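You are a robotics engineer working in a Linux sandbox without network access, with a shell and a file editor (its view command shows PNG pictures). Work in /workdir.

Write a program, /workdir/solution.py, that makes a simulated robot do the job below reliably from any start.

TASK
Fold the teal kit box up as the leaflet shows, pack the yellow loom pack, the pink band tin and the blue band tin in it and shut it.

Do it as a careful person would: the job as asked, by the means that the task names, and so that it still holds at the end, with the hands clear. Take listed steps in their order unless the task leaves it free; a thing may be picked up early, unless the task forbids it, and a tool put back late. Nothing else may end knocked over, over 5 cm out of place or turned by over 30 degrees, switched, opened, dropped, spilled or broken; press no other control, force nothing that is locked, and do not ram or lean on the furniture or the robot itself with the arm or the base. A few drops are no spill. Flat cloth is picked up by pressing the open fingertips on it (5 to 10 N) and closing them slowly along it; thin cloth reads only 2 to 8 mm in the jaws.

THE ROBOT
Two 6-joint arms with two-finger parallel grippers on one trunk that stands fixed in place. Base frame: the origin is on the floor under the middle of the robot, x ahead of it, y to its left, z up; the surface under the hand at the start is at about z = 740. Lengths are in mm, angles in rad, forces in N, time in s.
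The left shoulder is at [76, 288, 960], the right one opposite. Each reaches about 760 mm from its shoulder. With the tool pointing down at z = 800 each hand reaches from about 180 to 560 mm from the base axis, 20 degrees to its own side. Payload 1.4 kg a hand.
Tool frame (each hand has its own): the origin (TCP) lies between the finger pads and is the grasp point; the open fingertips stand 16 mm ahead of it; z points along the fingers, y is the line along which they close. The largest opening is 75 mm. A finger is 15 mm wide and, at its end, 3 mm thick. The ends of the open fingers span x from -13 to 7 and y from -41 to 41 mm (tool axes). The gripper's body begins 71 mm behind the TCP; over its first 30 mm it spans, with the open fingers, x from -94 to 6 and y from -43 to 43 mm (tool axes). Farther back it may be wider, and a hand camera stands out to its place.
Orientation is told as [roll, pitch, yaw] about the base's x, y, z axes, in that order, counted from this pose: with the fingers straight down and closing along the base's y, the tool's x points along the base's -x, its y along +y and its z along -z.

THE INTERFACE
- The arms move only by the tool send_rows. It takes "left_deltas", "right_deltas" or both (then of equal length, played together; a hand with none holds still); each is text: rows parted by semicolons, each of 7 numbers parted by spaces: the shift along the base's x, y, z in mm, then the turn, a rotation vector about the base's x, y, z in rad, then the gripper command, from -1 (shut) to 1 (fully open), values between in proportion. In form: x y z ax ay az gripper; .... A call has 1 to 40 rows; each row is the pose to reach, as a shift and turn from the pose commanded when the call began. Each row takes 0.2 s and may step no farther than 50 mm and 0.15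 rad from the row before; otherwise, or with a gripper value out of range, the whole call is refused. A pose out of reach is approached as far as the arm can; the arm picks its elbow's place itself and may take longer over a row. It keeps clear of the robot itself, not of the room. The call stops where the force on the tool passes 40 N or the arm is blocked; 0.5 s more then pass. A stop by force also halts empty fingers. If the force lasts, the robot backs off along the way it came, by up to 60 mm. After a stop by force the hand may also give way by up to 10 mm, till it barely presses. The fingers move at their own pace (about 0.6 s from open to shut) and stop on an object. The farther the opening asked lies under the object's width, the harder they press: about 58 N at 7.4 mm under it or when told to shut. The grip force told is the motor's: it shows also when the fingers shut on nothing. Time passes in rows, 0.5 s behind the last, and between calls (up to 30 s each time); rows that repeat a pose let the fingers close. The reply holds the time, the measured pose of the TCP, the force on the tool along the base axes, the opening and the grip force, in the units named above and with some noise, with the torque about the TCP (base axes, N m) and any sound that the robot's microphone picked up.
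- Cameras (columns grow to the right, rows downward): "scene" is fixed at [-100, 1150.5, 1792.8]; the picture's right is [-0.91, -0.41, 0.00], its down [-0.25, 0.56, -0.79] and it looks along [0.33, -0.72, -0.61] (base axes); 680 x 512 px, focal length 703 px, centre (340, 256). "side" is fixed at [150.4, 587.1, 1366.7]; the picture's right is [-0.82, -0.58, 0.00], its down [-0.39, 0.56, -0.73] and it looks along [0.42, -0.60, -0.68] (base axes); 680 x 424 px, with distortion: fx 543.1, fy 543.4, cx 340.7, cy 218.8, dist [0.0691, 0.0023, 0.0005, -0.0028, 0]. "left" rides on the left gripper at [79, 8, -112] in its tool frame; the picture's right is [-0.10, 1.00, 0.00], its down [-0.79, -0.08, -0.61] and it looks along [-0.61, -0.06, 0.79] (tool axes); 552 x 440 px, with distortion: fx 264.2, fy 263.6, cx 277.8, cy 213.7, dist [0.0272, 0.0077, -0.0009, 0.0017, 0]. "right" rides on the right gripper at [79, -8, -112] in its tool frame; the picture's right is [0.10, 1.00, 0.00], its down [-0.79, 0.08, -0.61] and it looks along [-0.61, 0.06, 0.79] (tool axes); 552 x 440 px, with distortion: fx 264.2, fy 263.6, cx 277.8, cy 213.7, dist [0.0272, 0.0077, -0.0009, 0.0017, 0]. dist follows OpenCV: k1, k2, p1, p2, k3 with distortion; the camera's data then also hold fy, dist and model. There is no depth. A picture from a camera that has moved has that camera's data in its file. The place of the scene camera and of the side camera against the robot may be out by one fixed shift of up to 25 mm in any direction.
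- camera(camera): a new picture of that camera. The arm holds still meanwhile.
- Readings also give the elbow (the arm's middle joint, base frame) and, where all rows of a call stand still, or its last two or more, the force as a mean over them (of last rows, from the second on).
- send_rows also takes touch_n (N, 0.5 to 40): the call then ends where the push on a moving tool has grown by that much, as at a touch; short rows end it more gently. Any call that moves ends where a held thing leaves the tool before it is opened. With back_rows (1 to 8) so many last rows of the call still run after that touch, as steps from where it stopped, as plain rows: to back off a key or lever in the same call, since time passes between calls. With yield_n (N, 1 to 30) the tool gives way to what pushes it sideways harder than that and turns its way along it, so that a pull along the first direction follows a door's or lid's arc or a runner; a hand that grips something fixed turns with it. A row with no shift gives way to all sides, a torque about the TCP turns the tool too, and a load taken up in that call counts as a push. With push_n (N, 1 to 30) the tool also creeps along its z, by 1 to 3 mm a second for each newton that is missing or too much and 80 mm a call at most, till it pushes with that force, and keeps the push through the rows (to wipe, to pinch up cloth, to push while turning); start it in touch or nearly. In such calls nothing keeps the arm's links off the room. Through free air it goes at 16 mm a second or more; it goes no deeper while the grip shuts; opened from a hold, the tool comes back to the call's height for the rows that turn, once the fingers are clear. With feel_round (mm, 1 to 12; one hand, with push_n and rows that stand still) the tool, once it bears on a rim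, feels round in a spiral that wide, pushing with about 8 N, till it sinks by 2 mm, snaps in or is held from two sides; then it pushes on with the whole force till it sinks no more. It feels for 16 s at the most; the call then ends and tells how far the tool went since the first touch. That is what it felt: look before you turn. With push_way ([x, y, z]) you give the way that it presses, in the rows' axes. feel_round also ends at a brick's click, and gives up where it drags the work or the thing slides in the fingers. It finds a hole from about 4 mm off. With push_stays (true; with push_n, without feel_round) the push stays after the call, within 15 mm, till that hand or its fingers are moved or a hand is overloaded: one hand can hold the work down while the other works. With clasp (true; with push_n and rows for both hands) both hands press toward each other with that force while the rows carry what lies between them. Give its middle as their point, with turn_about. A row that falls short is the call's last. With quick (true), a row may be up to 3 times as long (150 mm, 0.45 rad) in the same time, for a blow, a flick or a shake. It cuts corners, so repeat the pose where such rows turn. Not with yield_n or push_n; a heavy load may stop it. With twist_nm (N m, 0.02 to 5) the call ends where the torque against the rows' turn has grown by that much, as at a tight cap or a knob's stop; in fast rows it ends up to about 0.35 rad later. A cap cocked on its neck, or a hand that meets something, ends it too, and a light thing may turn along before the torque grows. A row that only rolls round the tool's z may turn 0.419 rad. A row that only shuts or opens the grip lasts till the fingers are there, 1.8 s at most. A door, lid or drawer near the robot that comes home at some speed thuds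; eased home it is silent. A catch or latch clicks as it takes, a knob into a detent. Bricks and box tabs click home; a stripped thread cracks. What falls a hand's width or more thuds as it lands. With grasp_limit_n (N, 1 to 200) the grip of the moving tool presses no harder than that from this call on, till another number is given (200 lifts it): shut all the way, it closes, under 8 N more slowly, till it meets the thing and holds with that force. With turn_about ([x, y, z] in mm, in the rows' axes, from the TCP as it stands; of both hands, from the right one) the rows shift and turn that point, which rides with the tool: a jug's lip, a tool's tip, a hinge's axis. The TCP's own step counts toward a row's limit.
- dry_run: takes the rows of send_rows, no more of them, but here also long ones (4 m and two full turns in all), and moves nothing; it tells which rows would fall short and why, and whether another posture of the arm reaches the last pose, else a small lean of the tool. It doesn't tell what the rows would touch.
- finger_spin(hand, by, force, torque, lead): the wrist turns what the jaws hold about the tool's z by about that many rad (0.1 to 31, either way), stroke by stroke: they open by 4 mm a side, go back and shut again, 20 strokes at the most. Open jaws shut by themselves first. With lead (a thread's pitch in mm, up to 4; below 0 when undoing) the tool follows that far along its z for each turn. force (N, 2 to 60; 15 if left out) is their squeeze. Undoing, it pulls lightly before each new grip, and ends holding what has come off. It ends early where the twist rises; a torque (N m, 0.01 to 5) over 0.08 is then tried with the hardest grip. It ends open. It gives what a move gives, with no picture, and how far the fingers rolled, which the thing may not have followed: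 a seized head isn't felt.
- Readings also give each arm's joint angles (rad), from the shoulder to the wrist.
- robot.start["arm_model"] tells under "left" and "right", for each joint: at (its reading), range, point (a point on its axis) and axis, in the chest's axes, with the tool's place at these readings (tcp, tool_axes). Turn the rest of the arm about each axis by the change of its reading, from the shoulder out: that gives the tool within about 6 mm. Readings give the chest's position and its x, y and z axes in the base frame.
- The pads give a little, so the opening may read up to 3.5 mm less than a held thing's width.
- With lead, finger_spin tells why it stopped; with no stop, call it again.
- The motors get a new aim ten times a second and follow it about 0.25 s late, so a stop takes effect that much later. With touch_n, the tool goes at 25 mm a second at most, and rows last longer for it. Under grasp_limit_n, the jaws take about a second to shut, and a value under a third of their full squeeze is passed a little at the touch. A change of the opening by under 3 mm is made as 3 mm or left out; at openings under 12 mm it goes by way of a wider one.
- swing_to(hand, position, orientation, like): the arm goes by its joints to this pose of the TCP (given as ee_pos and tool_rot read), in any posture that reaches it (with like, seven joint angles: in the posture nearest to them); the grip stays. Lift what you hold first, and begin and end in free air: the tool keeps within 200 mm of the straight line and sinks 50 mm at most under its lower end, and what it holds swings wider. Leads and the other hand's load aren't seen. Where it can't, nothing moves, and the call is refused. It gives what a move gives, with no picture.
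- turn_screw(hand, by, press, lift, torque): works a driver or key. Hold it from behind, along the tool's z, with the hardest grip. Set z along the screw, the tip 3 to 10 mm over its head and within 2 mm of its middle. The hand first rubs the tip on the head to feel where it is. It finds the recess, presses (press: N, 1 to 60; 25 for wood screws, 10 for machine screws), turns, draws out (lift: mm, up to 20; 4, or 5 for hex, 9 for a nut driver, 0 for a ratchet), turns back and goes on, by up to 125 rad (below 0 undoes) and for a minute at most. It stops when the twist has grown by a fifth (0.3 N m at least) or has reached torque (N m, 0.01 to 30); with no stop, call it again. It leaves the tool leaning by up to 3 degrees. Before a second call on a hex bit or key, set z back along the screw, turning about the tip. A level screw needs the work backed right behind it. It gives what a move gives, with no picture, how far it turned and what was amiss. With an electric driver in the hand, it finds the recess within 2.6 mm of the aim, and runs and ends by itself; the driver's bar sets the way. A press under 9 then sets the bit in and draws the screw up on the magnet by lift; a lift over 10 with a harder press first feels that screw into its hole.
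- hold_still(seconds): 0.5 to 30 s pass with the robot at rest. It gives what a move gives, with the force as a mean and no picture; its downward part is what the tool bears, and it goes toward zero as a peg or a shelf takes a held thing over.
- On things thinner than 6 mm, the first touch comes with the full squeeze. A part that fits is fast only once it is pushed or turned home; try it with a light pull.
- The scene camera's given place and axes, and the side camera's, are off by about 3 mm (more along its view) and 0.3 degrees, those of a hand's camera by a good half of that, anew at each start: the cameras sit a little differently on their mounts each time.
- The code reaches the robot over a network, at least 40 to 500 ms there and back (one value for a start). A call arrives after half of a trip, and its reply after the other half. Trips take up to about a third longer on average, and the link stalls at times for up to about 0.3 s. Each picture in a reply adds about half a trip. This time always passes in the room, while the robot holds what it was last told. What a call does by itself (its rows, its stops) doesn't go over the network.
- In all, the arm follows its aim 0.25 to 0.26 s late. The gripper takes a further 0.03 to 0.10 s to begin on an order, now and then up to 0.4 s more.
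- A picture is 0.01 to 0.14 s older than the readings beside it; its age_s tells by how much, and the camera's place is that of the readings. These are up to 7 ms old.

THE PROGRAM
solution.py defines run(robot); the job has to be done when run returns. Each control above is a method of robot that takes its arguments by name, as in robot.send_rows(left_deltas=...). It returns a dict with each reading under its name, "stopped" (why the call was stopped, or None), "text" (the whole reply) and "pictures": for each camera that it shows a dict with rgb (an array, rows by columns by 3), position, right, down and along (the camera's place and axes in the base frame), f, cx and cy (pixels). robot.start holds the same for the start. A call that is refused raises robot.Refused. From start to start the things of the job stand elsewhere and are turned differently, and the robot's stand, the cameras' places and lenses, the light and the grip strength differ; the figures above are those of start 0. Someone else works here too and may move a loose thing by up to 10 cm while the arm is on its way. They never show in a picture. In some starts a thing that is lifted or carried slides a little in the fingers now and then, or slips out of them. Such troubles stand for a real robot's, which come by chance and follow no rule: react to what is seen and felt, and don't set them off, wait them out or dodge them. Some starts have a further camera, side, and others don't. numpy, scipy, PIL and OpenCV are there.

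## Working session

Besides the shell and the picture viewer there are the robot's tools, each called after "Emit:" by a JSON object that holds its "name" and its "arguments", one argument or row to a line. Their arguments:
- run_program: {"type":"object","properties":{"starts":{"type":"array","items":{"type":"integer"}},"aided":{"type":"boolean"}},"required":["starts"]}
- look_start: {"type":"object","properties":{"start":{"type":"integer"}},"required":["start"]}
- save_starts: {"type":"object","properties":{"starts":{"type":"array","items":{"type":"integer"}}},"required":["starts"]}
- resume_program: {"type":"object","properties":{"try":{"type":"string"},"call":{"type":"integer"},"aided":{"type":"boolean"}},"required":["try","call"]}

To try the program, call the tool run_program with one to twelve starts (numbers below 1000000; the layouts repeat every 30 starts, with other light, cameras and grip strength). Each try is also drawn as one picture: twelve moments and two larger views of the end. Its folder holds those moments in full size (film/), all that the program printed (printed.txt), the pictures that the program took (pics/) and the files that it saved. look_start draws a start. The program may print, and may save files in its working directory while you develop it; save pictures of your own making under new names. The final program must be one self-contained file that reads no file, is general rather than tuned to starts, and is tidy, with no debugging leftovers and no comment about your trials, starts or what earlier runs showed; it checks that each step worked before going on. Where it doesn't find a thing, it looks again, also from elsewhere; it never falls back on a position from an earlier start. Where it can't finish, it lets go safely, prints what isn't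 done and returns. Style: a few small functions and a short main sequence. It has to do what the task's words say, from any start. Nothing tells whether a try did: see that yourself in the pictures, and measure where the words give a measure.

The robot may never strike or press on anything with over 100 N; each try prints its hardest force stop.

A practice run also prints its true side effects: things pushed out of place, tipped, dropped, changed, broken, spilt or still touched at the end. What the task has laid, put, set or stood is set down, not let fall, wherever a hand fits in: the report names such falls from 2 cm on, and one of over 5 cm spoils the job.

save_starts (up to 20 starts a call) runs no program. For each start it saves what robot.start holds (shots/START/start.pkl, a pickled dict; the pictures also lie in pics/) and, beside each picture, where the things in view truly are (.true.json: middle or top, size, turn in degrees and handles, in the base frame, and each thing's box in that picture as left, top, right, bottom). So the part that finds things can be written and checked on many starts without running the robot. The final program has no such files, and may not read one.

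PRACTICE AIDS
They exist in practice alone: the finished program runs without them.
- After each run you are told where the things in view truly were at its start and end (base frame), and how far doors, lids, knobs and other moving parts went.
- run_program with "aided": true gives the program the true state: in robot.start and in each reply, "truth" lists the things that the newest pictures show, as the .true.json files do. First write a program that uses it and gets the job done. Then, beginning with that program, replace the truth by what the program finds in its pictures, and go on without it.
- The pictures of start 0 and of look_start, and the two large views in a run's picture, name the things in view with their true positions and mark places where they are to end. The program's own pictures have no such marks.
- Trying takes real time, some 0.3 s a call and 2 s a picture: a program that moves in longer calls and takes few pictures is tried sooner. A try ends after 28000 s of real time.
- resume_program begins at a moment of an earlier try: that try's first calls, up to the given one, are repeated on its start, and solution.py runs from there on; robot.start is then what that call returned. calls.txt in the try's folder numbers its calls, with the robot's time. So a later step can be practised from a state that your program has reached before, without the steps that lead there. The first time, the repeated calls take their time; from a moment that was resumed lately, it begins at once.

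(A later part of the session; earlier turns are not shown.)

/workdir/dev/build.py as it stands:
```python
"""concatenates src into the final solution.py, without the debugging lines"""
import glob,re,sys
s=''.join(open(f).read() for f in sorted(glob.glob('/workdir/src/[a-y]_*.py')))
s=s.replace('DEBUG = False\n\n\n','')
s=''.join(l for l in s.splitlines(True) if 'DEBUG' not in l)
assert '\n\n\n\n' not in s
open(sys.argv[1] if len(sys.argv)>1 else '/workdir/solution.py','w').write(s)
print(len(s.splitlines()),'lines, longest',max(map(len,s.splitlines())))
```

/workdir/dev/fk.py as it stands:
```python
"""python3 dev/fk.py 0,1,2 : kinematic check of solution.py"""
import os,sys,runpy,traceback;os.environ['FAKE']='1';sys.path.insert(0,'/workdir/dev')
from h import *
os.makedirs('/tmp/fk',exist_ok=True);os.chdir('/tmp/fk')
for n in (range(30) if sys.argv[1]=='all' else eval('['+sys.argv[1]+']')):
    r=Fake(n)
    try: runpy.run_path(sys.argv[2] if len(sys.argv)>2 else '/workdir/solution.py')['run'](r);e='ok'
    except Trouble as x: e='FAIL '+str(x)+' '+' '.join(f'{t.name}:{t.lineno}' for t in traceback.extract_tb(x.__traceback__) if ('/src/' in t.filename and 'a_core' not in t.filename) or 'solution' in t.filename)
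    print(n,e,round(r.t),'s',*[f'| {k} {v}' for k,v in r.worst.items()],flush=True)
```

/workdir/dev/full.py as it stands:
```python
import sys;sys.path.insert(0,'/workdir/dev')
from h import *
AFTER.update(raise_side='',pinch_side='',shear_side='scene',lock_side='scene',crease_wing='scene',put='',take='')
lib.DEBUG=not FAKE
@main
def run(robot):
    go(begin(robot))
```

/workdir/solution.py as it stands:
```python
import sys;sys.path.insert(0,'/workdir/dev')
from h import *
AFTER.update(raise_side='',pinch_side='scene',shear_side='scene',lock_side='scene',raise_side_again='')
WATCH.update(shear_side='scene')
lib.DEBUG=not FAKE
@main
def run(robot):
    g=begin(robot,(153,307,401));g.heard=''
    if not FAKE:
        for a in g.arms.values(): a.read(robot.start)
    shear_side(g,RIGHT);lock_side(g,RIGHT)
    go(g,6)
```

```bash
cd /workdir && sed -n '1,/#7/p' runs/160_start401/log.txt | cut -c1-170; tail -3 runs/160_start401/log.txt | cut -c1-200
```

```text
[307] > shear_side 1
[309] shear_side:107 r aim [84. -4. 22.] at [81.2 -5.  23.9] F [ 1.6  0.7 -3.1] w 10.4
[310] box [-1.  0.  1.] 2 tilt 1 bw=82 fw=89 lfe=34 rbe=90 rfe=90 riw=111 row=90 rwt=69
[312] shear_side:111 r aim [77.8 -4.  24.5] at [77.4 -5.  24.3] F [0.3 0.2 0.5] w 17.5
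[313] box [-1.  0.  0.] 1 tilt 0 bw=82 fw=89 lfe=34 rbe=89 rfe=89 riw=106 row=89 rwt=55
[315] shear_side:112 r aim [86.5 -4.  22. ] at [79.6 -5.3 24.1] F [-0.3  0.2 -0.2] w 12.0
[316] box [-0.  0.  1.] 1 tilt 1 bw=82 fw=89 lfe=34 rbe=89 rfe=89 riw=113 row=89 rwt=58
[318] shear_side:113 r aim [84. -4. 22.] at [81.9 -5.  24.6] F [ 1.4  1.2 -3.2] w 10.4
[319] box [-0.  2.  1.] 2 tilt 1 bw=82 fw=88 lfe=34 rbe=90 rfe=90 riw=105 row=91 rwt=75
[321] shear_side:111 r aim [77.8 -4.  24.5] at [78.3 -4.9 23.3] F [ 0.3 -0.3  0.9] w 17.6
[322] box [-0.  2.  0.] 1 tilt 0 bw=82 fw=88 lfe=34 rbe=89 rfe=89 riw=104 row=89 rwt=57
[324] shear_side:112 r aim [86.5 -4.  22. ] at [81.2 -5.3 23.3] F [-0.4  0.2 -0.1] w 12.0
[325] box [2. 2. 1.] 1 tilt 1 bw=82 fw=88 lfe=34 rbe=89 rfe=89 riw=111 row=89 rwt=60
[327] shear_side:113 r aim [84. -4. 22.] at [83.2 -5.4 25.8] F [ 1.2  1.2 -3.8] w 10.4
[328] box [1. 4. 2.] 2 tilt 1 bw=83 fw=88 lfe=34 rbe=90 rfe=90 riw=101 row=91 rwt=80
[330] shear_side:111 r aim [77.8 -4.  24.5] at [78.7 -5.9 22.3] F [ 0.3 -0.2  1. ] w 17.5
[331] box [1. 3. 0.] 1 tilt 0 bw=83 fw=88 lfe=34 rbe=89 rfe=90 riw=101 row=89 rwt=61
[333] shear_side:112 r aim [86.5 -4.  22. ] at [81.4 -6.3 22.6] F [-0.7  0.3 -0.2] w 12.0
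[334] box [2. 3. 1.] 1 tilt 1 bw=83 fw=88 lfe=34 rbe=89 rfe=89 riw=108 row=89 rwt=64
[336] shear_side:113 r aim [84. -4. 22.] at [83.6 -6.4 24.9] F [ 1.2  1.2 -3.6] w 10.4
[337] box [1. 5. 2.] 1 tilt 1 bw=83 fw=88 lfe=34 rbe=90 rfe=90 riw=94 row=91 rwt=87
[339] shear_side:114 r aim [84.  -4.  68.9] at [84.3 -5.2 67.4] F [-0.   0.1  0.3] w 25.6
[340] box [1. 5. 1.] 1 tilt 1 fw=88 lbe=-12 lfe=34 rbe=89 rfe=89 riw=100 row=90 rwt=79
agreeing 125 {'row': 91} [343] box [ 2. -3.  1.] -2 tilt 1 bw=83 fw=88 lbe=-12 lfe=34 llw=38 rfe=89 rwt=79
[344] box [ 2. -3.  0.] -2 tilt 0 bw=83 fw=88 lbe=-12 lfe=34 llw=38 rfe=89 rwt=79
[344] > lock_side 1
   ! 348 heard: click
[353] box [ 1. -4.  0.] -2 tilt 0 bw=88 fw=88 lbe=-12 lfe=34 llw=38 rwt=88
[353] #6
agreeing 263 {} [360] box [ 1. -2.  0.] 0 tilt 0 lbe=-12 lfe=34 llw=38 rfe=89 rwt=88
agreeing 256 {} [373] box [ 2. -1.  0.] 0 tilt 0 bw=88 fw=90 llw=38 rbe=89 rfe=89 riw=91 row=89 rwt=88
agreeing 206 {'lbe': 79} [386] box [1. 0. 0.] 0 tilt 0 bw=88 fw=90 l=-3 llw=62 rbe=89 rfe=89 riw=91 row=89 rwt=88
[392] > raise_side -1
[404] > pinch_side -1
[409] box [0. 3. 0.] 0 tilt 0 fw=90 lbe=89 lfe=90 liw=102 low=90 lwt=78 rbe=89 rfe=89 riw=91 row=89 rwt=88
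[409] > shear_side -1
   ! 411 heard: click
[411] shear_side:107 l aim [84. -4. 22.] at [84.8 -5.7 22.4] F [ 0.7  0.3 -3.2] w 11.3
[412] box [0. 3. 0.] 0 tilt 0 fw=90 lbe=90 lfe=90 liw=84 low=90 lwt=97 rbe=89 rfe=89 riw=91 row=89 rwt=88
[414] shear_side:114 l aim [84.  -4.  68.9] at [82.6 -6.4 68.5] F [-0.3  0.2 -0.3] w 26.2
[415] box [1. 3. 0.] 0 tilt 0 fw=90 lbe=89 lfe=89 liw=84 llw=81 low=90 lwt=95 rfe=89 riw=91 row=89 rwt=88
[416] box [1. 3. 0.] 0 tilt 0 fw=90 lbe=89 lfe=89 liw=84 llw=81 low=90 lwt=95 rfe=89 riw=91 row=89 rwt=88
[416] > lock_side -1
[425] box [1. 3. 0.] 0 tilt 0 bw=89 fw=90 l=-3 llw=81 lwt=95 rbe=89 rfe=89 riw=91 row=89 rwt=88
[425] #7
agreeing 201 {} [603] box [2. 1. 0.] 0 tilt 0 bw=89 fw=90 lbe=89 lfe=89 liw=84 llw=92 low=90 lwt=95 rfe=89 rlw=93 rwt=88
agreeing 213 {'l': 89} [638] box [-0.  1.  0.] 0 tilt 0 bw=91 fw=89 l=91 llw=93 lwt=95 rfe=89 riw=91 rlw=93 row=90 rwt=88 tf=88
agreeing 211 {'l': 90} [649] box [0. 1. 0.] 0 tilt 0 bw=91 fw=89 l=91 llw=93 lwt=95 rfe=89 riw=91 rlw=93 row=90 rwt=88 tf=88
```

```bash
cd /workdir && ls src bak | head -60 && cp -r src bak/src_160 && python3 dev/build.py && wc -l solution.py && python3 -m py_compile solution.py && grep -n "DEBUG\|debug" solution.py | head; python3 dev/fk.py 11 2>&1 | tail -15
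```

```text
bak:
solution_140.py
solution_152.py
src_101
src_108
src_112
src_124
src_126
src_134
src_137
src_141
src_145
src_150
src_151

src:
a_core.py
b_see.py
c_survey.py
d_hands.py
e_walls.py
f_sides.py
g_lid.py
h_goods.py
y_main.py
1509 lines, longest 130
1509 solution.py
    ~~~~^^^^^^^^^^^^^^^^^
  File "/workdir/solution.py", line 645, in survey
    stand_aside(rig, LEFT, RIGHT)
    ~~~~~~~~~~~^^^^^^^^^^^^^^^^^^
  File "/workdir/solution.py", line 582, in stand_aside
    rig.together(keys, step=40, wait=0)
    ~~~~~~~~~~~~^^^^^^^^^^^^^^^^^^^^^^^
  File "/workdir/solution.py", line 294, in together
    rows = self.send(spaced(rows), options)
  File "/workdir/solution.py", line 311, in send
    reply = self.robot.send_rows(**deltas, **options)
  File "/workdir/dev/h.py", line 92, in send_rows
    g=s.g;R={h:np.array([r.split() for r in k[h+'_deltas'].split(';')],float) for h in NAME.values() if h+'_deltas' in k};C=dict(s.T);m=[999]*5;hit={}
                                                                                                                                 ^^^
AttributeError: 'Fake' object has no attribute 'T'. Did you mean: 't'?
```

```bash
cd /workdir && python3 dev/fk.py 11 /workdir/dev/full.py 2>&1 | tail -15; sed -n 1,60p src/f_sides.py
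```

```text
11 ok 683 s | shear_side:107l wrist37 | shear_side:114l wrist37 | lock_side:127l wrist60 | lock_side:128l wrist55 | lift_off:30l wrist55


# ---------------------------------------------------------------- the ears and the side walls

BEHIND = hand(175, 100, 60, 0, 35, 20), hand(140, 100, 50, 0, 42, 14), hand(62, 90, 44, 0, 50, 3)


def fold_back_ear(rig, side):
    """Sweeps the ear round against its wall, with the fingertip low so that the wall stays up."""
    sweep = [hand(x, y, z, 0, out, front) for x, y, z, out, front in (
        (175, 105, 60, 35, 20), (104, 105, 14, 46, 16), (105, 74, 13, 46, 16), (115, 54, 11, 44, 18), (115, 36, 11, 42, 20),
        (103, 20, 10, 40, 30), (86, 12, 9, 34, 40), (66, 15, 9, 26, 45), (52, 26, 9, 22, 45))]
    clear = hand(47, 12, 14, 0, 22, 45), hand(65, 0, 65, 0, 25, 40)
    rig.move(side, (hand(185, 0, 70, 45, 35, 15), 0, FREE), *sweep[:2], step=25, wait=0)
    rig.move(side, *sweep[2:6], step=10)
    if rig.tip(side)[1, 3] < 35:
        rig.move(side, *sweep[6:], step=10, wait=0)
    else:
        # The ear of a wall that leans forward digs into the flap. The last push leans the wall back.
        rig.move(side, sweep[3], hand(150, 50, 60, 0, 40, 25), hand(130, 0, 70, 0, 35, 35), *clear[::-1], step=15, wait=0)
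    rig.move(side, (hand(47, 38, 9, 0, 22, 45), None, (0, 1, 0)), step=10, wait=2)
    rig.move(side, (clear[0], None, FREE), clear[1], step=15, wait=0)
    rig.folds["back ear", side] = 88
    look(rig, side, ("back ear", side))
    if rig.folds["back ear", side] < 30:
        raise Trouble("a back ear did not come round")
    rig.folds["back ear", side] = 88


def fold_front_ear(rig, side):
    """Sweeps the ear round against the wall that the other hand holds."""
    sweep = [hand(x, y, z, yaw, 36, front) for x, y, z, yaw, front in (
        (160, -60, 80, 70, 8), (135, -97, 55, 70, 0), (112, -95, 22, 70, 0), (114, -55, 22, 70, 4), (112, -36, 22, 70, 8),
        (101, -22, 22, 70, 12), (84, -15, 22, 72, 12), (64, -17, 22, 76, 12), (49, -25, 22, 80, 8), (42, -36, 22, 84, 5))]
    rig.move(side, (sweep[0], 0, FREE), *sweep[1:3], step=25, wait=0)
    rig.move(side, *sweep[3:-1], (sweep[-1], None, (-1, -2.5, 0)), step=10, wait=2)
    rig.move(side, (hand(44, -20, 30, 80, 36, 12), None, FREE), hand(70, -15, 75, 70, 36, 12), step=15, wait=0)
    rig.folds["front ear", side] = 88


def push_back_wall(rig, side, force):
    """Pushes the back wall upright from behind: while it leans back, its ear holds the side wall's top up.
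    Tells whether the hand reached there."""
    reached = rig.attempt(side, (hand(*READY), 0, FREE), *BEHIND, step=25, wait=0)
    if reached:
        rig.move(side, hand(62, 66, 44, 0, 50, 3), (hand(62, 58, 44, 0, 50, 3), None, (0, -force, 0)), step=6)
    return reached


def leave_back_wall(rig, side):
    rig.move(side, (BEHIND[-1], None, FREE), *BEHIND[-2::-1], hand(*READY), step=25, wait=0)


def inner_tip(x, z, out, width=0, inward=0, up=0):
    """A hand astride a side wall, given by the place of its inner fingertip."""
    return hand(x, -4, z, 0, out, 31) @ shift(0, -width / 2), width, (-inward, 0, up)


def outer_tip(x, z, out, width, inward=0, up=0):
    return hand(x, -4, z, 0, out, 31) @ shift(0, width / 2), width, (-inward, 0, up)
```

```bash
cd /workdir && sed -n 60,260p src/f_sides.py; cat src/y_main.py
```

```text
    return hand(x, -4, z, 0, out, 31) @ shift(0, width / 2), width, (-inward, 0, up)


def raise_side(rig, side):
    """Tilts the box to get a finger under a flat side flap, raises that and turns its end over the ears."""
    def under(wall, top):
        """A point of the inner wall's underside at these angles of the creases."""
        return (85.7 + 50 * cos(wall) + 4.7 * cos(wall + top / 2) + 30 * cos(wall + top),
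                0.75 + 50 * sin(wall) + 4.7 * sin(wall + top / 2) + 30 * sin(wall + top))

    grip, tilt = rig.aim(-side), np.interp(rig.box[1, 3], (150, 220), (9, 5))
    rig.move(side, inner_tip(205, 70, 35), inner_tip(205, 12, 45), step=25, wait=0)
    rig.move(-side, (grip, None, FREE), shift(85, 0, 13) @ ry(tilt) @ shift(-85) @ grip, step=8)
    rig.move(side, inner_tip(178, 12, 45), step=10, wait=0)
    rig.move(-side, grip, (grip, None, (0, 0, -15)), step=8)
    rig.move(side, inner_tip(165, 25, 45), inner_tip(*under(30, 18), 45, 0, 0.5, 0.5),
             inner_tip(*under(50, 28), 42, 0, 1), inner_tip(*under(70, 35), 35, 0, 1.3))
    rig.move(side, inner_tip(*under(88, 45), 30, 36, 1.5, -0.5), inner_tip(*under(91, 70), 30, 54, 1, -1.5),
             inner_tip(53, 50, 30, 45, 0.5, -2), step=10, wait=0)
    rig.folds.update({("outer", side): 60, ("top", side): 44, ("inner", side): 66})


def raise_side_again(rig, side):
    """Pushes a wall that has sprung open upright with one finger, and its end down with the other."""
    rig.move(side, outer_tip(175, 70, 40, 75), outer_tip(140, 18, 45, 75), step=25, wait=0)
    rig.move(side, outer_tip(105, 24, 45, 75, 0.5), outer_tip(89, 26, 45, 75, 1.5), outer_tip(89, 26, 36, 60, 1.5, -0.5),
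             outer_tip(89, 25, 28, 48, 1, -1.5), step=8, wait=0)


def pinch_side(rig, side):
    """Pinches the double wall together over the ears. The hand turns outward as it shuts, which lifts the tabs over the floor."""
    grip, rig.heard = rig.aim(-side), ""
    rig.move(side, inner_tip(55, 35, 20, 36, 0, -2), inner_tip(64, 24, 8, 24, 0, -1.5), step=10)
    pinch = (outer_tip(87, 22, -3, 17), outer_tip(87, 22, 4, 12, up=0.5), outer_tip(86.5, 22, 12, 0, up=0.5),
             outer_tip(84, 22, 0, 0, up=-2))
    rig.together({side: pinch, -side: [(grip, None, (0, 0, -force)) for force in (6, 6, 6, 15)]}, step=6, wait=2)
    if not 4 < rig.arms[side].opening < 7.5:
        raise Trouble("a side wall did not roll over")
    rig.box = rig.box @ shift(side * (rig.tip(side)[0, 3] - 83.3))
    if rig.box[1, 3] > 175:
        carry(rig, spot(385, 160, 8), side)


def shear_side(rig, side):
    """Turns the pinching hand inward, which draws the inner wall's tabs down into their slots.
    Till they click, it turns back with open fingers and takes a new hold, like a ratchet."""
    inward = outer_tip(84, 22, -16, 0, up=-5)
    rig.move(side, inward, step=6, wait=2)
    for _ in range(3):
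        if "click" in rig.heard:
            break
        rig.move(side, outer_tip(87, 22, -3, 17), outer_tip(87, 22, 15, 19, up=0.5), step=6, wait=2)
        rig.move(side, outer_tip(86.5, 22, 15, 0, up=0.5), wait=2)
        rig.move(side, outer_tip(84, 22, 0, 0, up=-2), inward, step=6, wait=2)
    rig.move(side, outer_tip(84, 22, -16, 0), inner_tip(76, 22, -12, 26), inner_tip(71, 26, 0, 26), inner_tip(71, 70, 5, 26),
             step=15, wait=0)
    if "click" not in rig.heard:
        look(rig, side, ("outer", side))
        if rig.folds["outer", side] < 80:
            raise Trouble("a side wall sprang open")


def lock_side(rig, side):
    """Presses on the top of a double wall till its tabs click into the floor; the other hand lets go."""
    def tip(z, force=0):
        return shift(83, 0, z) @ rz(30 if side == RIGHT else 0) @ hand(yaw=90, front=26), 0, (0, 0, -force)

    rig.move(side, tip(80), tip(60), step=20, wait=0)
    rig.move(side, tip(53), tip(53, 14), step=4)
    if "click" not in rig.heard:
        let_go(rig)
    if "click" not in rig.heard and push_back_wall(rig, -side, 3.5):
        rig.move(side, tip(53, 5), tip(53, 14), tip(53, 5), tip(53, 24))
        leave_back_wall(rig, -side)
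    lift_off(rig, side)
    rig.move(side, hand(*READY), step=30, wait=0)
    if "click" not in rig.heard:
        raise Trouble("the tabs of a side wall did not click")
    rig.folds.update({"back": 90, ("outer", side): 90, ("top", side): 90, ("inner", side): 90})


# ---------------------------------------------------------------- the job

def check(rig, side, fold, least, most=180, also=()):
    """Measures a fold, and others that may have moved with it."""
    stand_aside(rig, -side)
    look(rig, side, fold, *also)
    if not least < rig.folds[fold] < most:
        raise Trouble(f"the fold stands at {rig.folds[fold]:.0f} degrees")


def packing_spot(rig):
    """Near enough for the right hand to pack the box, and clear of the goods."""
    y = np.clip(rig.goods_edge + 165, 60, 120)
    return spot(np.interp(y, (90, 120), (375, 355)), y, 4)


def bend_back_wall(rig):
    if rig.folds.get("back", 0) < 22:
        x, y = rig.box[:2, 3]
        clear = np.clip(rig.goods_edge + 275, 80, 240)
        rig.station = spot(max(385, x - 31), clear, 3 + (clear - 60) * 0.03)
        y = np.clip(y + 20, 0, max(clear, 180))
        bring(rig, spot(max(min(x - 8, 325, 530 - y), x - 85), y, 9))
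        start_back_wall(rig, rig.station)
    check(rig, LEFT, "back", 22)


def bend_front_wall(rig):
    if rig.folds.get("front", 0) < 13:
        bring(rig, rig.station, 25)
        start_front_wall(rig)
    check(rig, LEFT, "front", 13, also=["back"])


def stand_back_wall(rig):
    if rig.folds["back"] < 80:
        bring(rig, rig.station, 25)
        fold_back_wall(rig)
    check(rig, LEFT, "back", 80)


def make_side(rig, side):
    flat = min(rig.folds.get((name, side), 0) for name in ("outer", "inner")) < 15
    if flat:
        rig.folds.update({(name, side): 0 for name in ("outer", "top", "inner")})
    if side == LEFT:
        hold(rig, RIGHT)
        carry(rig, spot(390, max(packing_spot(rig)[1, 3], 90), 0))
    elif rig.holder:
        carry(rig, rig.station if flat else spot(385, min(rig.box[1, 3], 155), 6))
    else:
        if rig.folds.get(("back ear", RIGHT), 0) < 30:
            bring(rig, rig.station, 15)
        raise_front_wall(rig)
    look(rig, side)
    if flat:
        fold_back_ear(rig, side)
        fold_front_ear(rig, side)
    if side == RIGHT and push_back_wall(rig, side, 1.5):
        leave_back_wall(rig, side)
    if flat:
        raise_side(rig, side)
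    else:
        raise_side_again(rig, side)
    pinch_side(rig, side)
    shear_side(rig, side)
    lock_side(rig, side)


def fold_wing(rig, side):
    hold(rig, -side)
    if side == RIGHT:
        carry(rig, packing_spot(rig))
    if rig.folds.get(("wing", side), 0) < 30:
        turn_wing(rig, side)
    if not crease_wing(rig, side):
        let_go(rig)
        check(rig, -side, ("wing", side), 82)


def open_lid(rig):
    if rig.folds.get("lid", 0) > -30:
        hold(rig, LEFT)
        fold_tuck(rig)
    let_go(rig)
    check(rig, RIGHT, "lid", -90, -30)


def pack(rig, name):
    if not rig.load:
        look(rig, RIGHT)
        if name in rig.lifted and lies_in_box(rig, name):
            return
        take(rig, name)
    put(rig, name)
    if not lies_in_box(rig, name):
        raise Trouble(f"the {name} is not seen in the box")


def close(rig):
    if rig.folds["lid"] < 20:
        # The holding hand lies low, so that the tuck flap's corner passes it.
        hold(rig, LEFT, hand(48, -51, 41, 90, 59))
        carry(rig, spot(388, rig.box[1, 3], 0))
    if rig.folds["lid"] < 62:
        look(rig, RIGHT)
        rig.move(RIGHT, hand(*READY), step=30, wait=0)
        shut_lid(rig)
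    check(rig, RIGHT, "lid", 62)
    press_lid(rig)
    check(rig, RIGHT, "lid", 72)


# Each step: what it does, its function with its arguments, and the folds to measure after a trouble.
STEPS = [
    ("find the flat box", survey, (), ()),
    ("draw it clear of the goods", free_blank, (), ()),
    ("bend the back wall", bend_back_wall, (), ("back",)),
    ("bend the front wall", bend_front_wall, (), ("front", "back")),
    ("stand the back wall up", stand_back_wall, (), ("back",)),
    ("fold and lock the right side", make_side, (RIGHT,), (("outer", RIGHT),)),
    ("fold and lock the left side", make_side, (LEFT,), (("outer", LEFT),)),
    ("fold the lid's left wing", fold_wing, (LEFT,), ()),
    ("fold the lid's right wing", fold_wing, (RIGHT,), ()),
    ("fold the tuck flap", open_lid, (), ("lid",)),
    *((f"pack the {name}", pack, (name,), ()) for name in GOODS),
    ("shut the lid", close, (), ("lid",))]


def achieve(rig, title, step, arguments, loose):
    """Does a step; after a trouble it draws back, looks and tries again. Tells whether it worked."""
    for attempt in range(4):
        try:
            if attempt:
                withdraw(rig)
                if rig.folds.get(("inner", RIGHT)) == 90:
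                    let_go(rig)
                look(rig, RIGHT if rig.holder else LEFT, *loose)
                withdraw(rig)
            step(rig, *arguments)
            return True
        except (Trouble, rig.robot.Refused) as trouble:
            print(f"Trying to {title}: {trouble}")
            if DEBUG is not None: print('   at', *[f'{t.name}:{t.lineno}' for t in __import__('traceback').extract_tb(trouble.__traceback__) if '/src/' in t.filename and 'a_core' not in t.filename][1:])
    return False


def finish(rig):
    """Sets down what is still carried, lets go of the box and takes the hands clear."""
    for part, *arguments in ((withdraw,), (put_back,), (let_go,), (stand_aside, LEFT, RIGHT)):
        try:
            part(rig, *arguments)
        except (Trouble, rig.robot.Refused) as trouble:
            print(f"The hands may not be clear: {trouble}")


def run(robot):
    rig = Rig(robot)
    for number, step in enumerate(STEPS):
        if not achieve(rig, *step):
            print("Not done:", "; ".join(title for title, *_ in STEPS[number:]))
            break
    finish(rig)
```

```bash
cd /workdir && python3 dev/build.py && head -5 solution.py && tail -12 solution.py && cp solution.py bak/solution_161.py
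```

```text
1509 lines, longest 130
"""Folds the teal kit box, packs the loom pack and the two tins in it and shuts it.

Lengths are in mm and angles in degrees, except for joint angles and rotation vectors (rad).
The box frame lies under the middle of the box's floor: x to the right, y toward the lid, z up.
Hand poses are those of the point between the fingertips, written for the right hand in the box
            part(rig, *arguments)
        except (Trouble, rig.robot.Refused) as trouble:
            print(f"The hands may not be clear: {trouble}")


def run(robot):
    rig = Rig(robot)
    for number, step in enumerate(STEPS):
        if not achieve(rig, *step):
            print("Not done:", "; ".join(title for title, *_ in STEPS[number:]))
            break
    finish(rig)
```

Emit:
{"name": "run_program", "arguments": {
  "starts": [412,413,414,415,416,417,418,419,420,421,422,423]
}}

```text
start 412: the program ran to its end; ended at 878 s after 579 calls; force stops 0; side effects: none; picture: runs/161_start412/film.png
truly, at the start (base frame, mm): teal kit box middle [286.0, 155.0, 741.0], turned -79.0 degrees; yellow loom pack middle [386.0, -324.0, 758.0], turned 162.0 degrees; teal kit box inside top [290.0, 155.0, 742.0], turned -79.0 degrees; pink band tin middle [432.0, -181.0, 757.0], turned 162.0 degrees; blue band tin middle [409.0, -253.0, 757.0], turned 162.0 degrees; teal kit box right front ear middle [234.0, 37.0, 741.0], turned to -0.0 degrees (shut 90.0, open 0.0); teal kit box right outer wall middle [308.0, 46.0, 741.0], turned to -0.0 degrees (shut 90.0, open 0.0); teal kit box right wall top middle [313.0, 19.0, 741.0], turned to -0.0 degrees (shut 90.0, open 0.0); teal kit box right inner wall middle [318.0, -7.0, 741.0],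 turned to -0.0 degrees (shut 90.0, open 0.0); party goods board middle [409.0, -253.0, 744.0], turned 162.0 degrees; teal kit box front wall middle [212.0, 140.0, 741.0], turned to 0.0 degrees (shut 90.0, open 0.0); teal kit box right back ear middle [380.0, 66.0, 741.0], turned to 0.0 degrees (shut 90.0, open 0.0); teal kit box back wall middle [361.0, 169.0, 741.0], turned to -0.0 degrees (shut 90.0, open 0.0); teal kit box right lid wing middle [455.0, 90.0, 741.0], turned to 0.0 degrees (shut 90.0, open 0.0); teal kit box left front ear middle [193.0, 244.0, 741.0], turned to -0.0 degrees (shut 90.0, open 0.0); teal kit box left outer wall middle [265.0, 264.0, 741.0], turned to -0.0 degrees (shut 90.0, open 0.0)
truly, at the end (base frame, mm): teal kit box middle [398.0, 68.0, 741.0], turned -93.0 degrees; yellow loom pack middle [393.0, 64.0, 752.0], turned 179.0 degrees; teal kit box inside top [402.0, 68.0, 742.0], turned -93.0 degrees; pink band tin middle [396.0, 117.0, 751.0], turned -81.0 degrees; blue band tin middle [394.0, 20.0, 751.0], turned -80.0 degrees; party goods board middle [409.0, -253.0, 744.0], turned 162.0 degrees; teal kit box right wall top middle [394.0, -16.0, 791.0], turned to 92.4 degrees (shut 90.0, open 0.0); teal kit box left wall top middle [401.0, 152.0, 791.0], turned to 95.0 degrees (shut 90.0, open 0.0); teal kit box right front ear middle [365.0, -14.0, 765.0], turned to 89.4 degrees (shut 90.0, open 0.0); teal kit box left front ear middle [372.0, 153.0, 765.0], turned to 89.4 degrees (shut 90.0, open 0.0); teal kit box right outer wall middle [394.0, -18.0, 766.0], turned to 89.5 degrees (shut 90.0, open 0.0); teal kit box left outer wall middle [401.0, 154.0, 766.0], turned to 89.5 degrees (shut 90.0, open 0.0); teal kit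 box right inner wall middle [394.0, -13.0, 767.0], turned to 86.8 degrees (shut 90.0, open 0.0); teal kit box right lid wing middle [393.0, -8.0, 771.0], turned to 95.1 degrees (shut 90.0, open 0.0); teal kit box left inner wall middle [401.0, 149.0, 766.0], turned to 84.1 degrees (shut 90.0, open 0.0); teal kit box left lid wing middle [400.0, 144.0, 771.0], turned to 94.7 degrees (shut 90.0, open 0.0)
truly, parts that move: teal kit box right front ear turns from 90 (shut) to 0 (open) degrees: -0 at the start, -0 to 172 on the way, 89.4 at the end; teal kit box right outer wall turns from 90 (shut) to 0 (open) degrees: -0 at the start, -0 to 90.5 on the way, 89.5 at the end; teal kit box right wall top turns from 90 (shut) to 0 (open) degrees: -0 at the start, -0.3 to 100.2 on the way, 92.4 at the end; teal kit box right inner wall turns from 90 (shut) to 0 (open) degrees: -0 at the start, -0 to 104.5 on the way, 86.8 at the end; teal kit box front wall turns from 90 (shut) to 0 (open) degrees: 0 at the start, 0 to 93.5 on the way, 89.3 at the end; teal kit box right back ear turns from 90 (shut) to 0 (open) degrees: 0 at the start, -44.9 to 171.3 on the way, 89.4 at the end; teal kit box back wall turns from 90 (shut) to 0 (open) degrees: -0 at the start, -0 to 157.7 on the way, 91.2 at the end; teal kit box right lid wing turns from 90 (shut) to 0 (open) degrees: 0 at the start, 0 to 172 on the way, 95.1 at the end

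start 413: the program ran to its end; ended at 1011 s after 663 calls; force stops 0; side effects: none; picture: runs/161_start413/film.png
truly, at the start (base frame, mm): teal kit box middle [385.0, 123.0, 741.0], turned -110.0 degrees; yellow loom pack middle [550.0, -191.0, 758.0], turned -77.0 degrees; teal kit box inside top [388.0, 121.0, 742.0], turned -110.0 degrees; pink band tin middle [403.0, -225.0, 757.0], turned -77.0 degrees; blue band tin middle [477.0, -208.0, 757.0], turned -77.0 degrees; teal kit box front wall middle [313.0, 148.0, 741.0], turned to 0.0 degrees (shut 90.0, open 0.0); teal kit box right front ear middle [279.0, 48.0, 741.0], turned to -0.0 degrees (shut 90.0, open 0.0); teal kit box right outer wall middle [348.0, 18.0, 741.0], turned to -0.0 degrees (shut 90.0, open 0.0); teal kit box right wall top middle [338.0, -8.0, 741.0], turned to -0.0 degrees (shut 90.0, open 0.0); party goods board middle [477.0, -208.0, 744.0], turned -77.0 degrees; teal kit box right inner wall middle [329.0, -33.0, 741.0], turned to -0.0 degrees (shut 90.0, open 0.0); teal kit box back wall middle [456.0, 97.0, 741.0], turned to -0.0 degrees (shut 90.0, open 0.0); teal kit box left front ear middle [350.0, 247.0, 741.0], turned to -0.0 degrees (shut 90.0, open 0.0); teal kit box right back ear middle [419.0, -1.0, 741.0], turned to 0.0 degrees (shut 90.0, open 0.0); teal kit box left outer wall middle [422.0, 227.0, 741.0], turned to -0.0 degrees (shut 90.0, open 0.0); teal kit box left wall top middle [431.0, 253.0, 741.0], turned to -0.0 degrees (shut 90.0, open 0.0)
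truly, at the end (base frame, mm): teal kit box middle [395.0, 61.0, 741.0], turned -93.0 degrees; yellow loom pack middle [391.0, 59.0, 752.0], turned -2.0 degrees; teal kit box inside top [399.0, 61.0, 742.0], turned -93.0 degrees; pink band tin middle [393.0, 107.0, 751.0], turned 43.0 degrees; blue band tin middle [392.0, 17.0, 751.0], turned 49.0 degrees; teal kit box left wall top middle [399.0, 145.0, 791.0], turned to 95.4 degrees (shut 90.0, open 0.0); teal kit box right wall top middle [391.0, -22.0, 791.0], turned to 93.0 degrees (shut 90.0, open 0.0); teal kit box left front ear middle [370.0, 146.0, 765.0], turned to 89.4 degrees (shut 90.0, open 0.0); party goods board middle [476.0, -208.0, 744.0], turned -77.0 degrees; teal kit box right front ear middle [362.0, -21.0, 765.0], turned to 89.4 degrees (shut 90.0, open 0.0); teal kit box left outer wall middle [400.0, 147.0, 766.0], turned to 89.5 degrees (shut 90.0, open 0.0); teal kit box right outer wall middle [391.0, -25.0, 766.0], turned to 89.5 degrees (shut 90.0, open 0.0); teal kit box left inner wall middle [399.0, 142.0, 766.0], turned to 83.8 degrees (shut 90.0, open 0.0); teal kit box left lid wing middle [398.0, 137.0, 771.0], turned to 95.2 degrees (shut 90.0, open 0.0); teal kit box right inner wall middle [391.0, -20.0, 766.0], turned to 86.2 degrees (shut 90.0, open 0.0); teal kit box right lid wing middle [391.0, -15.0, 771.0], turned to 94.7 degrees (shut 90.0, open 0.0)
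truly, parts that move: teal kit box front wall turns from 90 (shut) to 0 (open) degrees: 0 at the start, 0 to 91.4 on the way, 89.4 at the end; teal kit box right front ear turns from 90 (shut) to 0 (open) degrees: -0 at the start, -0 to 172 on the way, 89.4 at the end; teal kit box right outer wall turns from 90 (shut) to 0 (open) degrees: -0 at the start, -0.9 to 90.5 on the way, 89.5 at the end; teal kit box right wall top turns from 90 (shut) to 0 (open) degrees: -0 at the start, -0.3 to 101 on the way, 93 at the end; teal kit box right inner wall turns from 90 (shut) to 0 (open) degrees: -0 at the start, -0 to 104 on the way, 86.2 at the end; teal kit box back wall turns from 90 (shut) to 0 (open) degrees: -0 at the start, -0 to 164.3 on the way, 91.1 at the end; teal kit box left front ear turns from 90 (shut) to 0 (open) degrees: -0 at the start, -0 to 172 on the way, 89.4 at the end; teal kit box right back ear turns from 90 (shut) to 0 (open) degrees: 0 at the start, -69.3 to 167.6 on the way, 89.4 at the end
Trying to fold and lock the right side: a back ear did not come round

start 414: the program ran to its end; ended at 719 s after 577 calls; force stops 0; side effects: none; picture: runs/161_start414/film.png
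truly, at the start (base frame, mm): teal kit box middle [396.0, 155.0, 741.0], turned -73.0 degrees; yellow loom pack middle [390.0, -260.0, 758.0], turned -168.0 degrees; teal kit box inside top [400.0, 157.0, 742.0], turned -73.0 degrees; pink band tin middle [358.0, -114.0, 757.0], turned -168.0 degrees; blue band tin middle [374.0, -187.0, 757.0], turned -168.0 degrees; teal kit box front wall middle [323.0, 134.0, 741.0], turned to 0.0 degrees (shut 90.0, open 0.0); teal kit box left front ear middle [294.0, 235.0, 741.0], turned to -0.0 degrees (shut 90.0, open 0.0); teal kit box right front ear middle [355.0, 33.0, 741.0], turned to -0.0 degrees (shut 90.0, open 0.0); party goods board middle [374.0, -187.0, 744.0], turned -168.0 degrees; teal kit box left outer wall middle [364.0, 262.0, 741.0], turned to -0.0 degrees (shut 90.0, open 0.0); teal kit box right outer wall middle [428.0, 49.0, 741.0], turned to -0.0 degrees (shut 90.0, open 0.0); teal kit box left wall top middle [356.0, 288.0, 741.0], turned to -0.0 degrees (shut 90.0, open 0.0); teal kit box right wall top middle [436.0, 23.0, 741.0], turned to -0.0 degrees (shut 90.0, open 0.0); teal kit box back wall middle [469.0, 177.0, 741.0], turned to -0.0 degrees (shut 90.0, open 0.0); teal kit box left inner wall middle [348.0, 313.0, 741.0], turned to -0.0 degrees (shut 90.0, open 0.0); teal kit box right inner wall middle [443.0, -2.0, 741.0], turned to -0.0 degrees (shut 90.0, open 0.0)
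truly, at the end (base frame, mm): teal kit box middle [396.0, 63.0, 741.0], turned -93.0 degrees; yellow loom pack middle [395.0, 60.0, 752.0], turned 178.0 degrees; teal kit box inside top [400.0, 62.0, 742.0], turned -93.0 degrees; pink band tin middle [391.0, 111.0, 751.0], turned -64.0 degrees; blue band tin middle [395.0, 16.0, 751.0], turned -50.0 degrees; party goods board middle [374.0, -187.0, 744.0], turned -168.0 degrees; teal kit box right wall top middle [392.0, -21.0, 791.0], turned to 90.4 degrees (shut 90.0, open 0.0); teal kit box left wall top middle [400.0, 146.0, 791.0], turned to 95.3 degrees (shut 90.0, open 0.0); teal kit box left front ear middle [371.0, 147.0, 765.0], turned to 89.4 degrees (shut 90.0, open 0.0); teal kit box right front ear middle [363.0, -20.0, 765.0], turned to 89.4 degrees (shut 90.0, open 0.0); teal kit box right outer wall middle [392.0, -23.0, 766.0], turned to 89.5 degrees (shut 90.0, open 0.0); teal kit box left outer wall middle [401.0, 148.0, 766.0], turned to 89.5 degrees (shut 90.0, open 0.0); teal kit box right inner wall middle [393.0, -18.0, 767.0], turned to 88.8 degrees (shut 90.0, open 0.0); teal kit box right lid wing middle [392.0, -14.0, 771.0], turned to 92.5 degrees (shut 90.0, open 0.0); teal kit box left lid wing middle [399.0, 140.0, 771.0], turned to 88.8 degrees (shut 90.0, open 0.0); teal kit box left inner wall middle [400.0, 143.0, 766.0], turned to 83.9 degrees (shut 90.0, open 0.0)
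truly, parts that move: teal kit box front wall turns from 90 (shut) to 0 (open) degrees: 0 at the start, 0 to 93 on the way, 89.4 at the end; teal kit box left front ear turns from 90 (shut) to 0 (open) degrees: -0 at the start, -0 to 172 on the way, 89.4 at the end; teal kit box right front ear turns from 90 (shut) to 0 (open) degrees: -0 at the start, -0.2 to 172 on the way, 89.4 at the end; teal kit box left outer wall turns from 90 (shut) to 0 (open) degrees: -0 at the start, -0 to 90.5 on the way, 89.5 at the end; teal kit box right outer wall turns from 90 (shut) to 0 (open) degrees: -0 at the start, -0 to 90.5 on the way, 89.5 at the end; teal kit box left wall top turns from 90 (shut) to 0 (open) degrees: -0 at the start, -0 to 100.5 on the way, 95.3 at the end; teal kit box right wall top turns from 90 (shut) to 0 (open) degrees: -0 at the start, -0.4 to 100.5 on the way, 90.4 at the end; teal kit box back wall turns from 90 (shut) to 0 (open) degrees: -0 at the start, -0 to 156.8 on the way, 91.1 at the end

start 415: the program ran to its end; ended at 742 s after 592 calls; force stops 0; side effects: none; picture: runs/161_start415/film.png
truly, at the start (base frame, mm): teal kit box middle [395.0, 170.0, 741.0], turned -123.0 degrees; yellow loom pack middle [384.0, -311.0, 758.0], turned 134.0 degrees; teal kit box inside top [399.0, 168.0, 742.0], turned -123.0 degrees; pink band tin middle [492.0, -206.0, 757.0], turned 134.0 degrees; blue band tin middle [438.0, -258.0, 757.0], turned 134.0 degrees; teal kit box right inner wall middle [305.0, 32.0, 741.0], turned to -0.0 degrees (shut 90.0, open 0.0); teal kit box right wall top middle [320.0, 55.0, 741.0], turned to -0.0 degrees (shut 90.0, open 0.0); teal kit box right front ear middle [276.0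, 123.0, 741.0], turned to -0.0 degrees (shut 90.0, open 0.0); teal kit box right outer wall middle [335.0, 77.0, 741.0], turned to -0.0 degrees (shut 90.0, open 0.0); party goods board middle [438.0, -258.0, 744.0], turned 134.0 degrees; teal kit box right back ear middle [400.0, 42.0, 741.0], turned to 0.0 degrees (shut 90.0, open 0.0); teal kit box front wall middle [332.0, 212.0, 741.0], turned to 0.0 degrees (shut 90.0, open 0.0); teal kit box right lid wing middle [471.0, 7.0, 741.0], turned to 0.0 degrees (shut 90.0, open 0.0); teal kit box back wall middle [459.0, 129.0, 741.0], turned to -0.0 degrees (shut 90.0, open 0.0); teal kit box lid middle [522.0, 88.0, 741.0], turned to -0.0 degrees (shut 90.0, open 0.0); teal kit box left front ear middle [391.0, 299.0, 741.0], turned to -0.0 degrees (shut 90.0, open 0.0)
truly, at the end (base frame, mm): teal kit box middle [387.0, 57.0, 741.0], turned -94.0 degrees; yellow loom pack middle [383.0, 59.0, 752.0], turned 177.0 degrees; teal kit box inside top [391.0, 57.0, 742.0], turned -94.0 degrees; pink band tin middle [387.0, 104.0, 751.0], turned -107.0 degrees; blue band tin middle [386.0, 15.0, 751.0], turned -109.0 degrees; party goods board middle [438.0, -258.0, 744.0], turned 134.0 degrees; teal kit box right wall top middle [381.0, -26.0, 791.0], turned to 92.9 degrees (shut 90.0, open 0.0); teal kit box left wall top middle [392.0, 141.0, 791.0], turned to 93.3 degrees (shut 90.0, open 0.0); teal kit box left front ear middle [363.0, 143.0, 765.0], turned to 89.4 degrees (shut 90.0, open 0.0); teal kit box right front ear middle [352.0, -24.0, 765.0], turned to 89.4 degrees (shut 90.0, open 0.0); teal kit box right outer wall middle [381.0, -28.0, 766.0], turned to 89.5 degrees (shut 90.0, open 0.0); teal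 kit box left outer wall middle [393.0, 143.0, 766.0], turned to 89.5 degrees (shut 90.0, open 0.0); teal kit box right inner wall middle [382.0, -23.0, 766.0], turned to 86.3 degrees (shut 90.0, open 0.0); teal kit box right lid wing middle [381.0, -19.0, 771.0], turned to 93.6 degrees (shut 90.0, open 0.0); teal kit box left lid wing middle [391.0, 134.0, 771.0], turned to 91.9 degrees (shut 90.0, open 0.0); teal kit box left inner wall middle [392.0, 138.0, 766.0], turned to 85.9 degrees (shut 90.0, open 0.0)
truly, parts that move: teal kit box right inner wall turns from 90 (shut) to 0 (open) degrees: -0 at the start, -0 to 104.9 on the way, 86.3 at the end; teal kit box right wall top turns from 90 (shut) to 0 (open) degrees: -0 at the start, -0.4 to 100.5 on the way, 92.9 at the end; teal kit box right front ear turns from 90 (shut) to 0 (open) degrees: -0 at the start, -0 to 172 on the way, 89.4 at the end; teal kit box right outer wall turns from 90 (shut) to 0 (open) degrees: -0 at the start, -0 to 90.5 on the way, 89.5 at the end; teal kit box right back ear turns from 90 (shut) to 0 (open) degrees: 0 at the start, -55.3 to 172 on the way, 89.5 at the end; teal kit box front wall turns from 90 (shut) to 0 (open) degrees: 0 at the start, 0 to 90.9 on the way, 89.3 at the end; teal kit box right lid wing turns from 90 (shut) to 0 (open) degrees: 0 at the start, -0.1 to 172 on the way, 93.6 at the end; teal kit box back wall turns from 90 (shut) to 0 (open) degrees: -0 at the start, -0 to 160.7 on the way, 91.2 at the end

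start 416: the program ran to its end; ended at 930 s after 586 calls; force stops 0; side effects: none; picture: runs/161_start416/film.png
truly, at the start (base frame, mm): teal kit box middle [309.0, 174.0, 741.0], turned -113.0 degrees; yellow loom pack middle [350.0, -91.0, 758.0], turned 12.0 degrees; teal kit box inside top [313.0, 173.0, 742.0], turned -113.0 degrees; pink band tin middle [383.0, -238.0, 757.0], turned 12.0 degrees; blue band tin middle [366.0, -165.0, 757.0], turned 12.0 degrees; teal kit box back wall middle [379.0, 144.0, 741.0], turned to -0.0 degrees (shut 90.0, open 0.0); teal kit box left outer wall middle [353.0, 276.0, 741.0], turned to -0.0 degrees (shut 90.0, open 0.0); teal kit box left back ear middle [419.0, 242.0, 741.0], turned to 0.0 degrees (shut 90.0, open 0.0); teal kit box front wall middle [240.0, 204.0, 741.0], turned to 0.0 degrees (shut 90.0, open 0.0); teal kit box left wall top middle [364.0, 301.0, 741.0], turned to -0.0 degrees (shut 90.0, open 0.0); party goods board middle [366.0, -165.0, 744.0], turned 12.0 degrees; teal kit box left front ear middle [283.0, 301.0, 741.0], turned to -0.0 degrees (shut 90.0, open 0.0); teal kit box lid middle [448.0, 115.0, 741.0], turned to -0.0 degrees (shut 90.0, open 0.0); teal kit box left inner wall middle [375.0, 326.0, 741.0], turned to -0.0 degrees (shut 90.0, open 0.0); teal kit box left lid wing middle [487.0, 202.0, 741.0], turned to 0.0 degrees (shut 90.0, open 0.0); teal kit box right back ear middle [336.0, 48.0, 741.0], turned to 0.0 degrees (shut 90.0, open 0.0)
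truly, at the end (base frame, mm): teal kit box middle [403.0, 70.0, 741.0], turned -94.0 degrees; yellow loom pack middle [401.0, 68.0, 752.0], turned -2.0 degrees; teal kit box inside top [406.0, 70.0, 742.0], turned -94.0 degrees; pink band tin middle [403.0, 114.0, 751.0], turned 132.0 degrees; blue band tin middle [403.0, 22.0, 751.0], turned 114.0 degrees; party goods board middle [366.0, -165.0, 744.0], turned 12.0 degrees; teal kit box right wall top middle [397.0, -13.0, 791.0], turned to 91.0 degrees (shut 90.0, open 0.0); teal kit box left wall top middle [408.0, 154.0, 791.0], turned to 95.1 degrees (shut 90.0, open 0.0); teal kit box right front ear middle [368.0, -11.0, 765.0], turned to 89.4 degrees (shut 90.0, open 0.0); teal kit box left front ear middle [379.0, 156.0, 765.0], turned to 89.4 degrees (shut 90.0, open 0.0); teal kit box right outer wall middle [397.0, -15.0, 766.0], turned to 89.5 degrees (shut 90.0, open 0.0); teal kit box right inner wall middle [397.0, -10.0, 767.0], turned to 88.2 degrees (shut 90.0, open 0.0); teal kit box right lid wing middle [397.0, -6.0, 771.0], turned to 93.1 degrees (shut 90.0, open 0.0); teal kit box left outer wall middle [408.0, 156.0, 766.0], turned to 89.5 degrees (shut 90.0, open 0.0); teal kit box left inner wall middle [408.0, 151.0, 766.0], turned to 84.0 degrees (shut 90.0, open 0.0); teal kit box left lid wing middle [406.0, 147.0, 771.0], turned to 93.5 degrees (shut 90.0, open 0.0)
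truly, parts that move: teal kit box back wall turns from 90 (shut) to 0 (open) degrees: -0 at the start, -0 to 157.7 on the way, 91.2 at the end; teal kit box left outer wall turns from 90 (shut) to 0 (open) degrees: -0 at the start, -0 to 90.5 on the way, 89.5 at the end; teal kit box left back ear turns from 90 (shut) to 0 (open) degrees: 0 at the start, -44.1 to 159.5 on the way, 89.4 at the end; teal kit box front wall turns from 90 (shut) to 0 (open) degrees: 0 at the start, 0 to 90.8 on the way, 89.3 at the end; teal kit box left wall top turns from 90 (shut) to 0 (open) degrees: -0 at the start, -0 to 100.6 on the way, 95.1 at the end; teal kit box left front ear turns from 90 (shut) to 0 (open) degrees: -0 at the start, -0 to 172 on the way, 89.4 at the end; teal kit box lid turns from 90 (shut) to 0 (open) degrees: -0 at the start, -84.3 to 91.2 on the way, 91.1 at the end; teal kit box left inner wall turns from 90 (shut) to 0 (open) degrees: -0 at the start, -0 to 104.1 on the way, 84 at the end

start 417: the program ran to its end; ended at 914 s after 596 calls; force stops 0; side effects: none; picture: runs/161_start417/film.png
truly, at the start (base frame, mm): teal kit box middle [404.0, 126.0, 741.0], turned -92.0 degrees; yellow loom pack middle [371.0, -232.0, 758.0], turned 163.0 degrees; teal kit box inside top [408.0, 126.0, 742.0], turned -92.0 degrees; pink band tin middle [414.0, -88.0, 759.0], turned 163.0 degrees; blue band tin middle [393.0, -160.0, 759.0], turned 163.0 degrees; teal kit box front wall middle [328.0, 129.0, 741.0], turned to 0.0 degrees (shut 90.0, open 0.0); party goods board middle [393.0, -160.0, 745.0], turned 163.0 degrees; teal kit box left front ear middle [334.0, 235.0, 741.0], turned to -0.0 degrees (shut 90.0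, open 0.0); teal kit box left outer wall middle [408.0, 237.0, 741.0], turned to -0.0 degrees (shut 90.0, open 0.0); teal kit box left wall top middle [409.0, 265.0, 741.0], turned to 0.0 degrees (shut 90.0, open 0.0); teal kit box back wall middle [480.0, 123.0, 741.0], turned to -0.0 degrees (shut 90.0, open 0.0); teal kit box left inner wall middle [410.0, 291.0, 741.0], turned to 0.0 degrees (shut 90.0, open 0.0); teal kit box left back ear middle [482.0, 229.0, 741.0], turned to 0.0 degrees (shut 90.0, open 0.0); teal kit box right front ear middle [325.0, 24.0, 741.0], turned to -0.0 degrees (shut 90.0, open 0.0); teal kit box right outer wall middle [399.0, 16.0, 741.0], turned to 0.0 degrees (shut 90.0, open 0.0); teal kit box right inner wall middle [397.0, -38.0, 741.0], turned to -0.1 degrees (shut 90.0, open 0.0)
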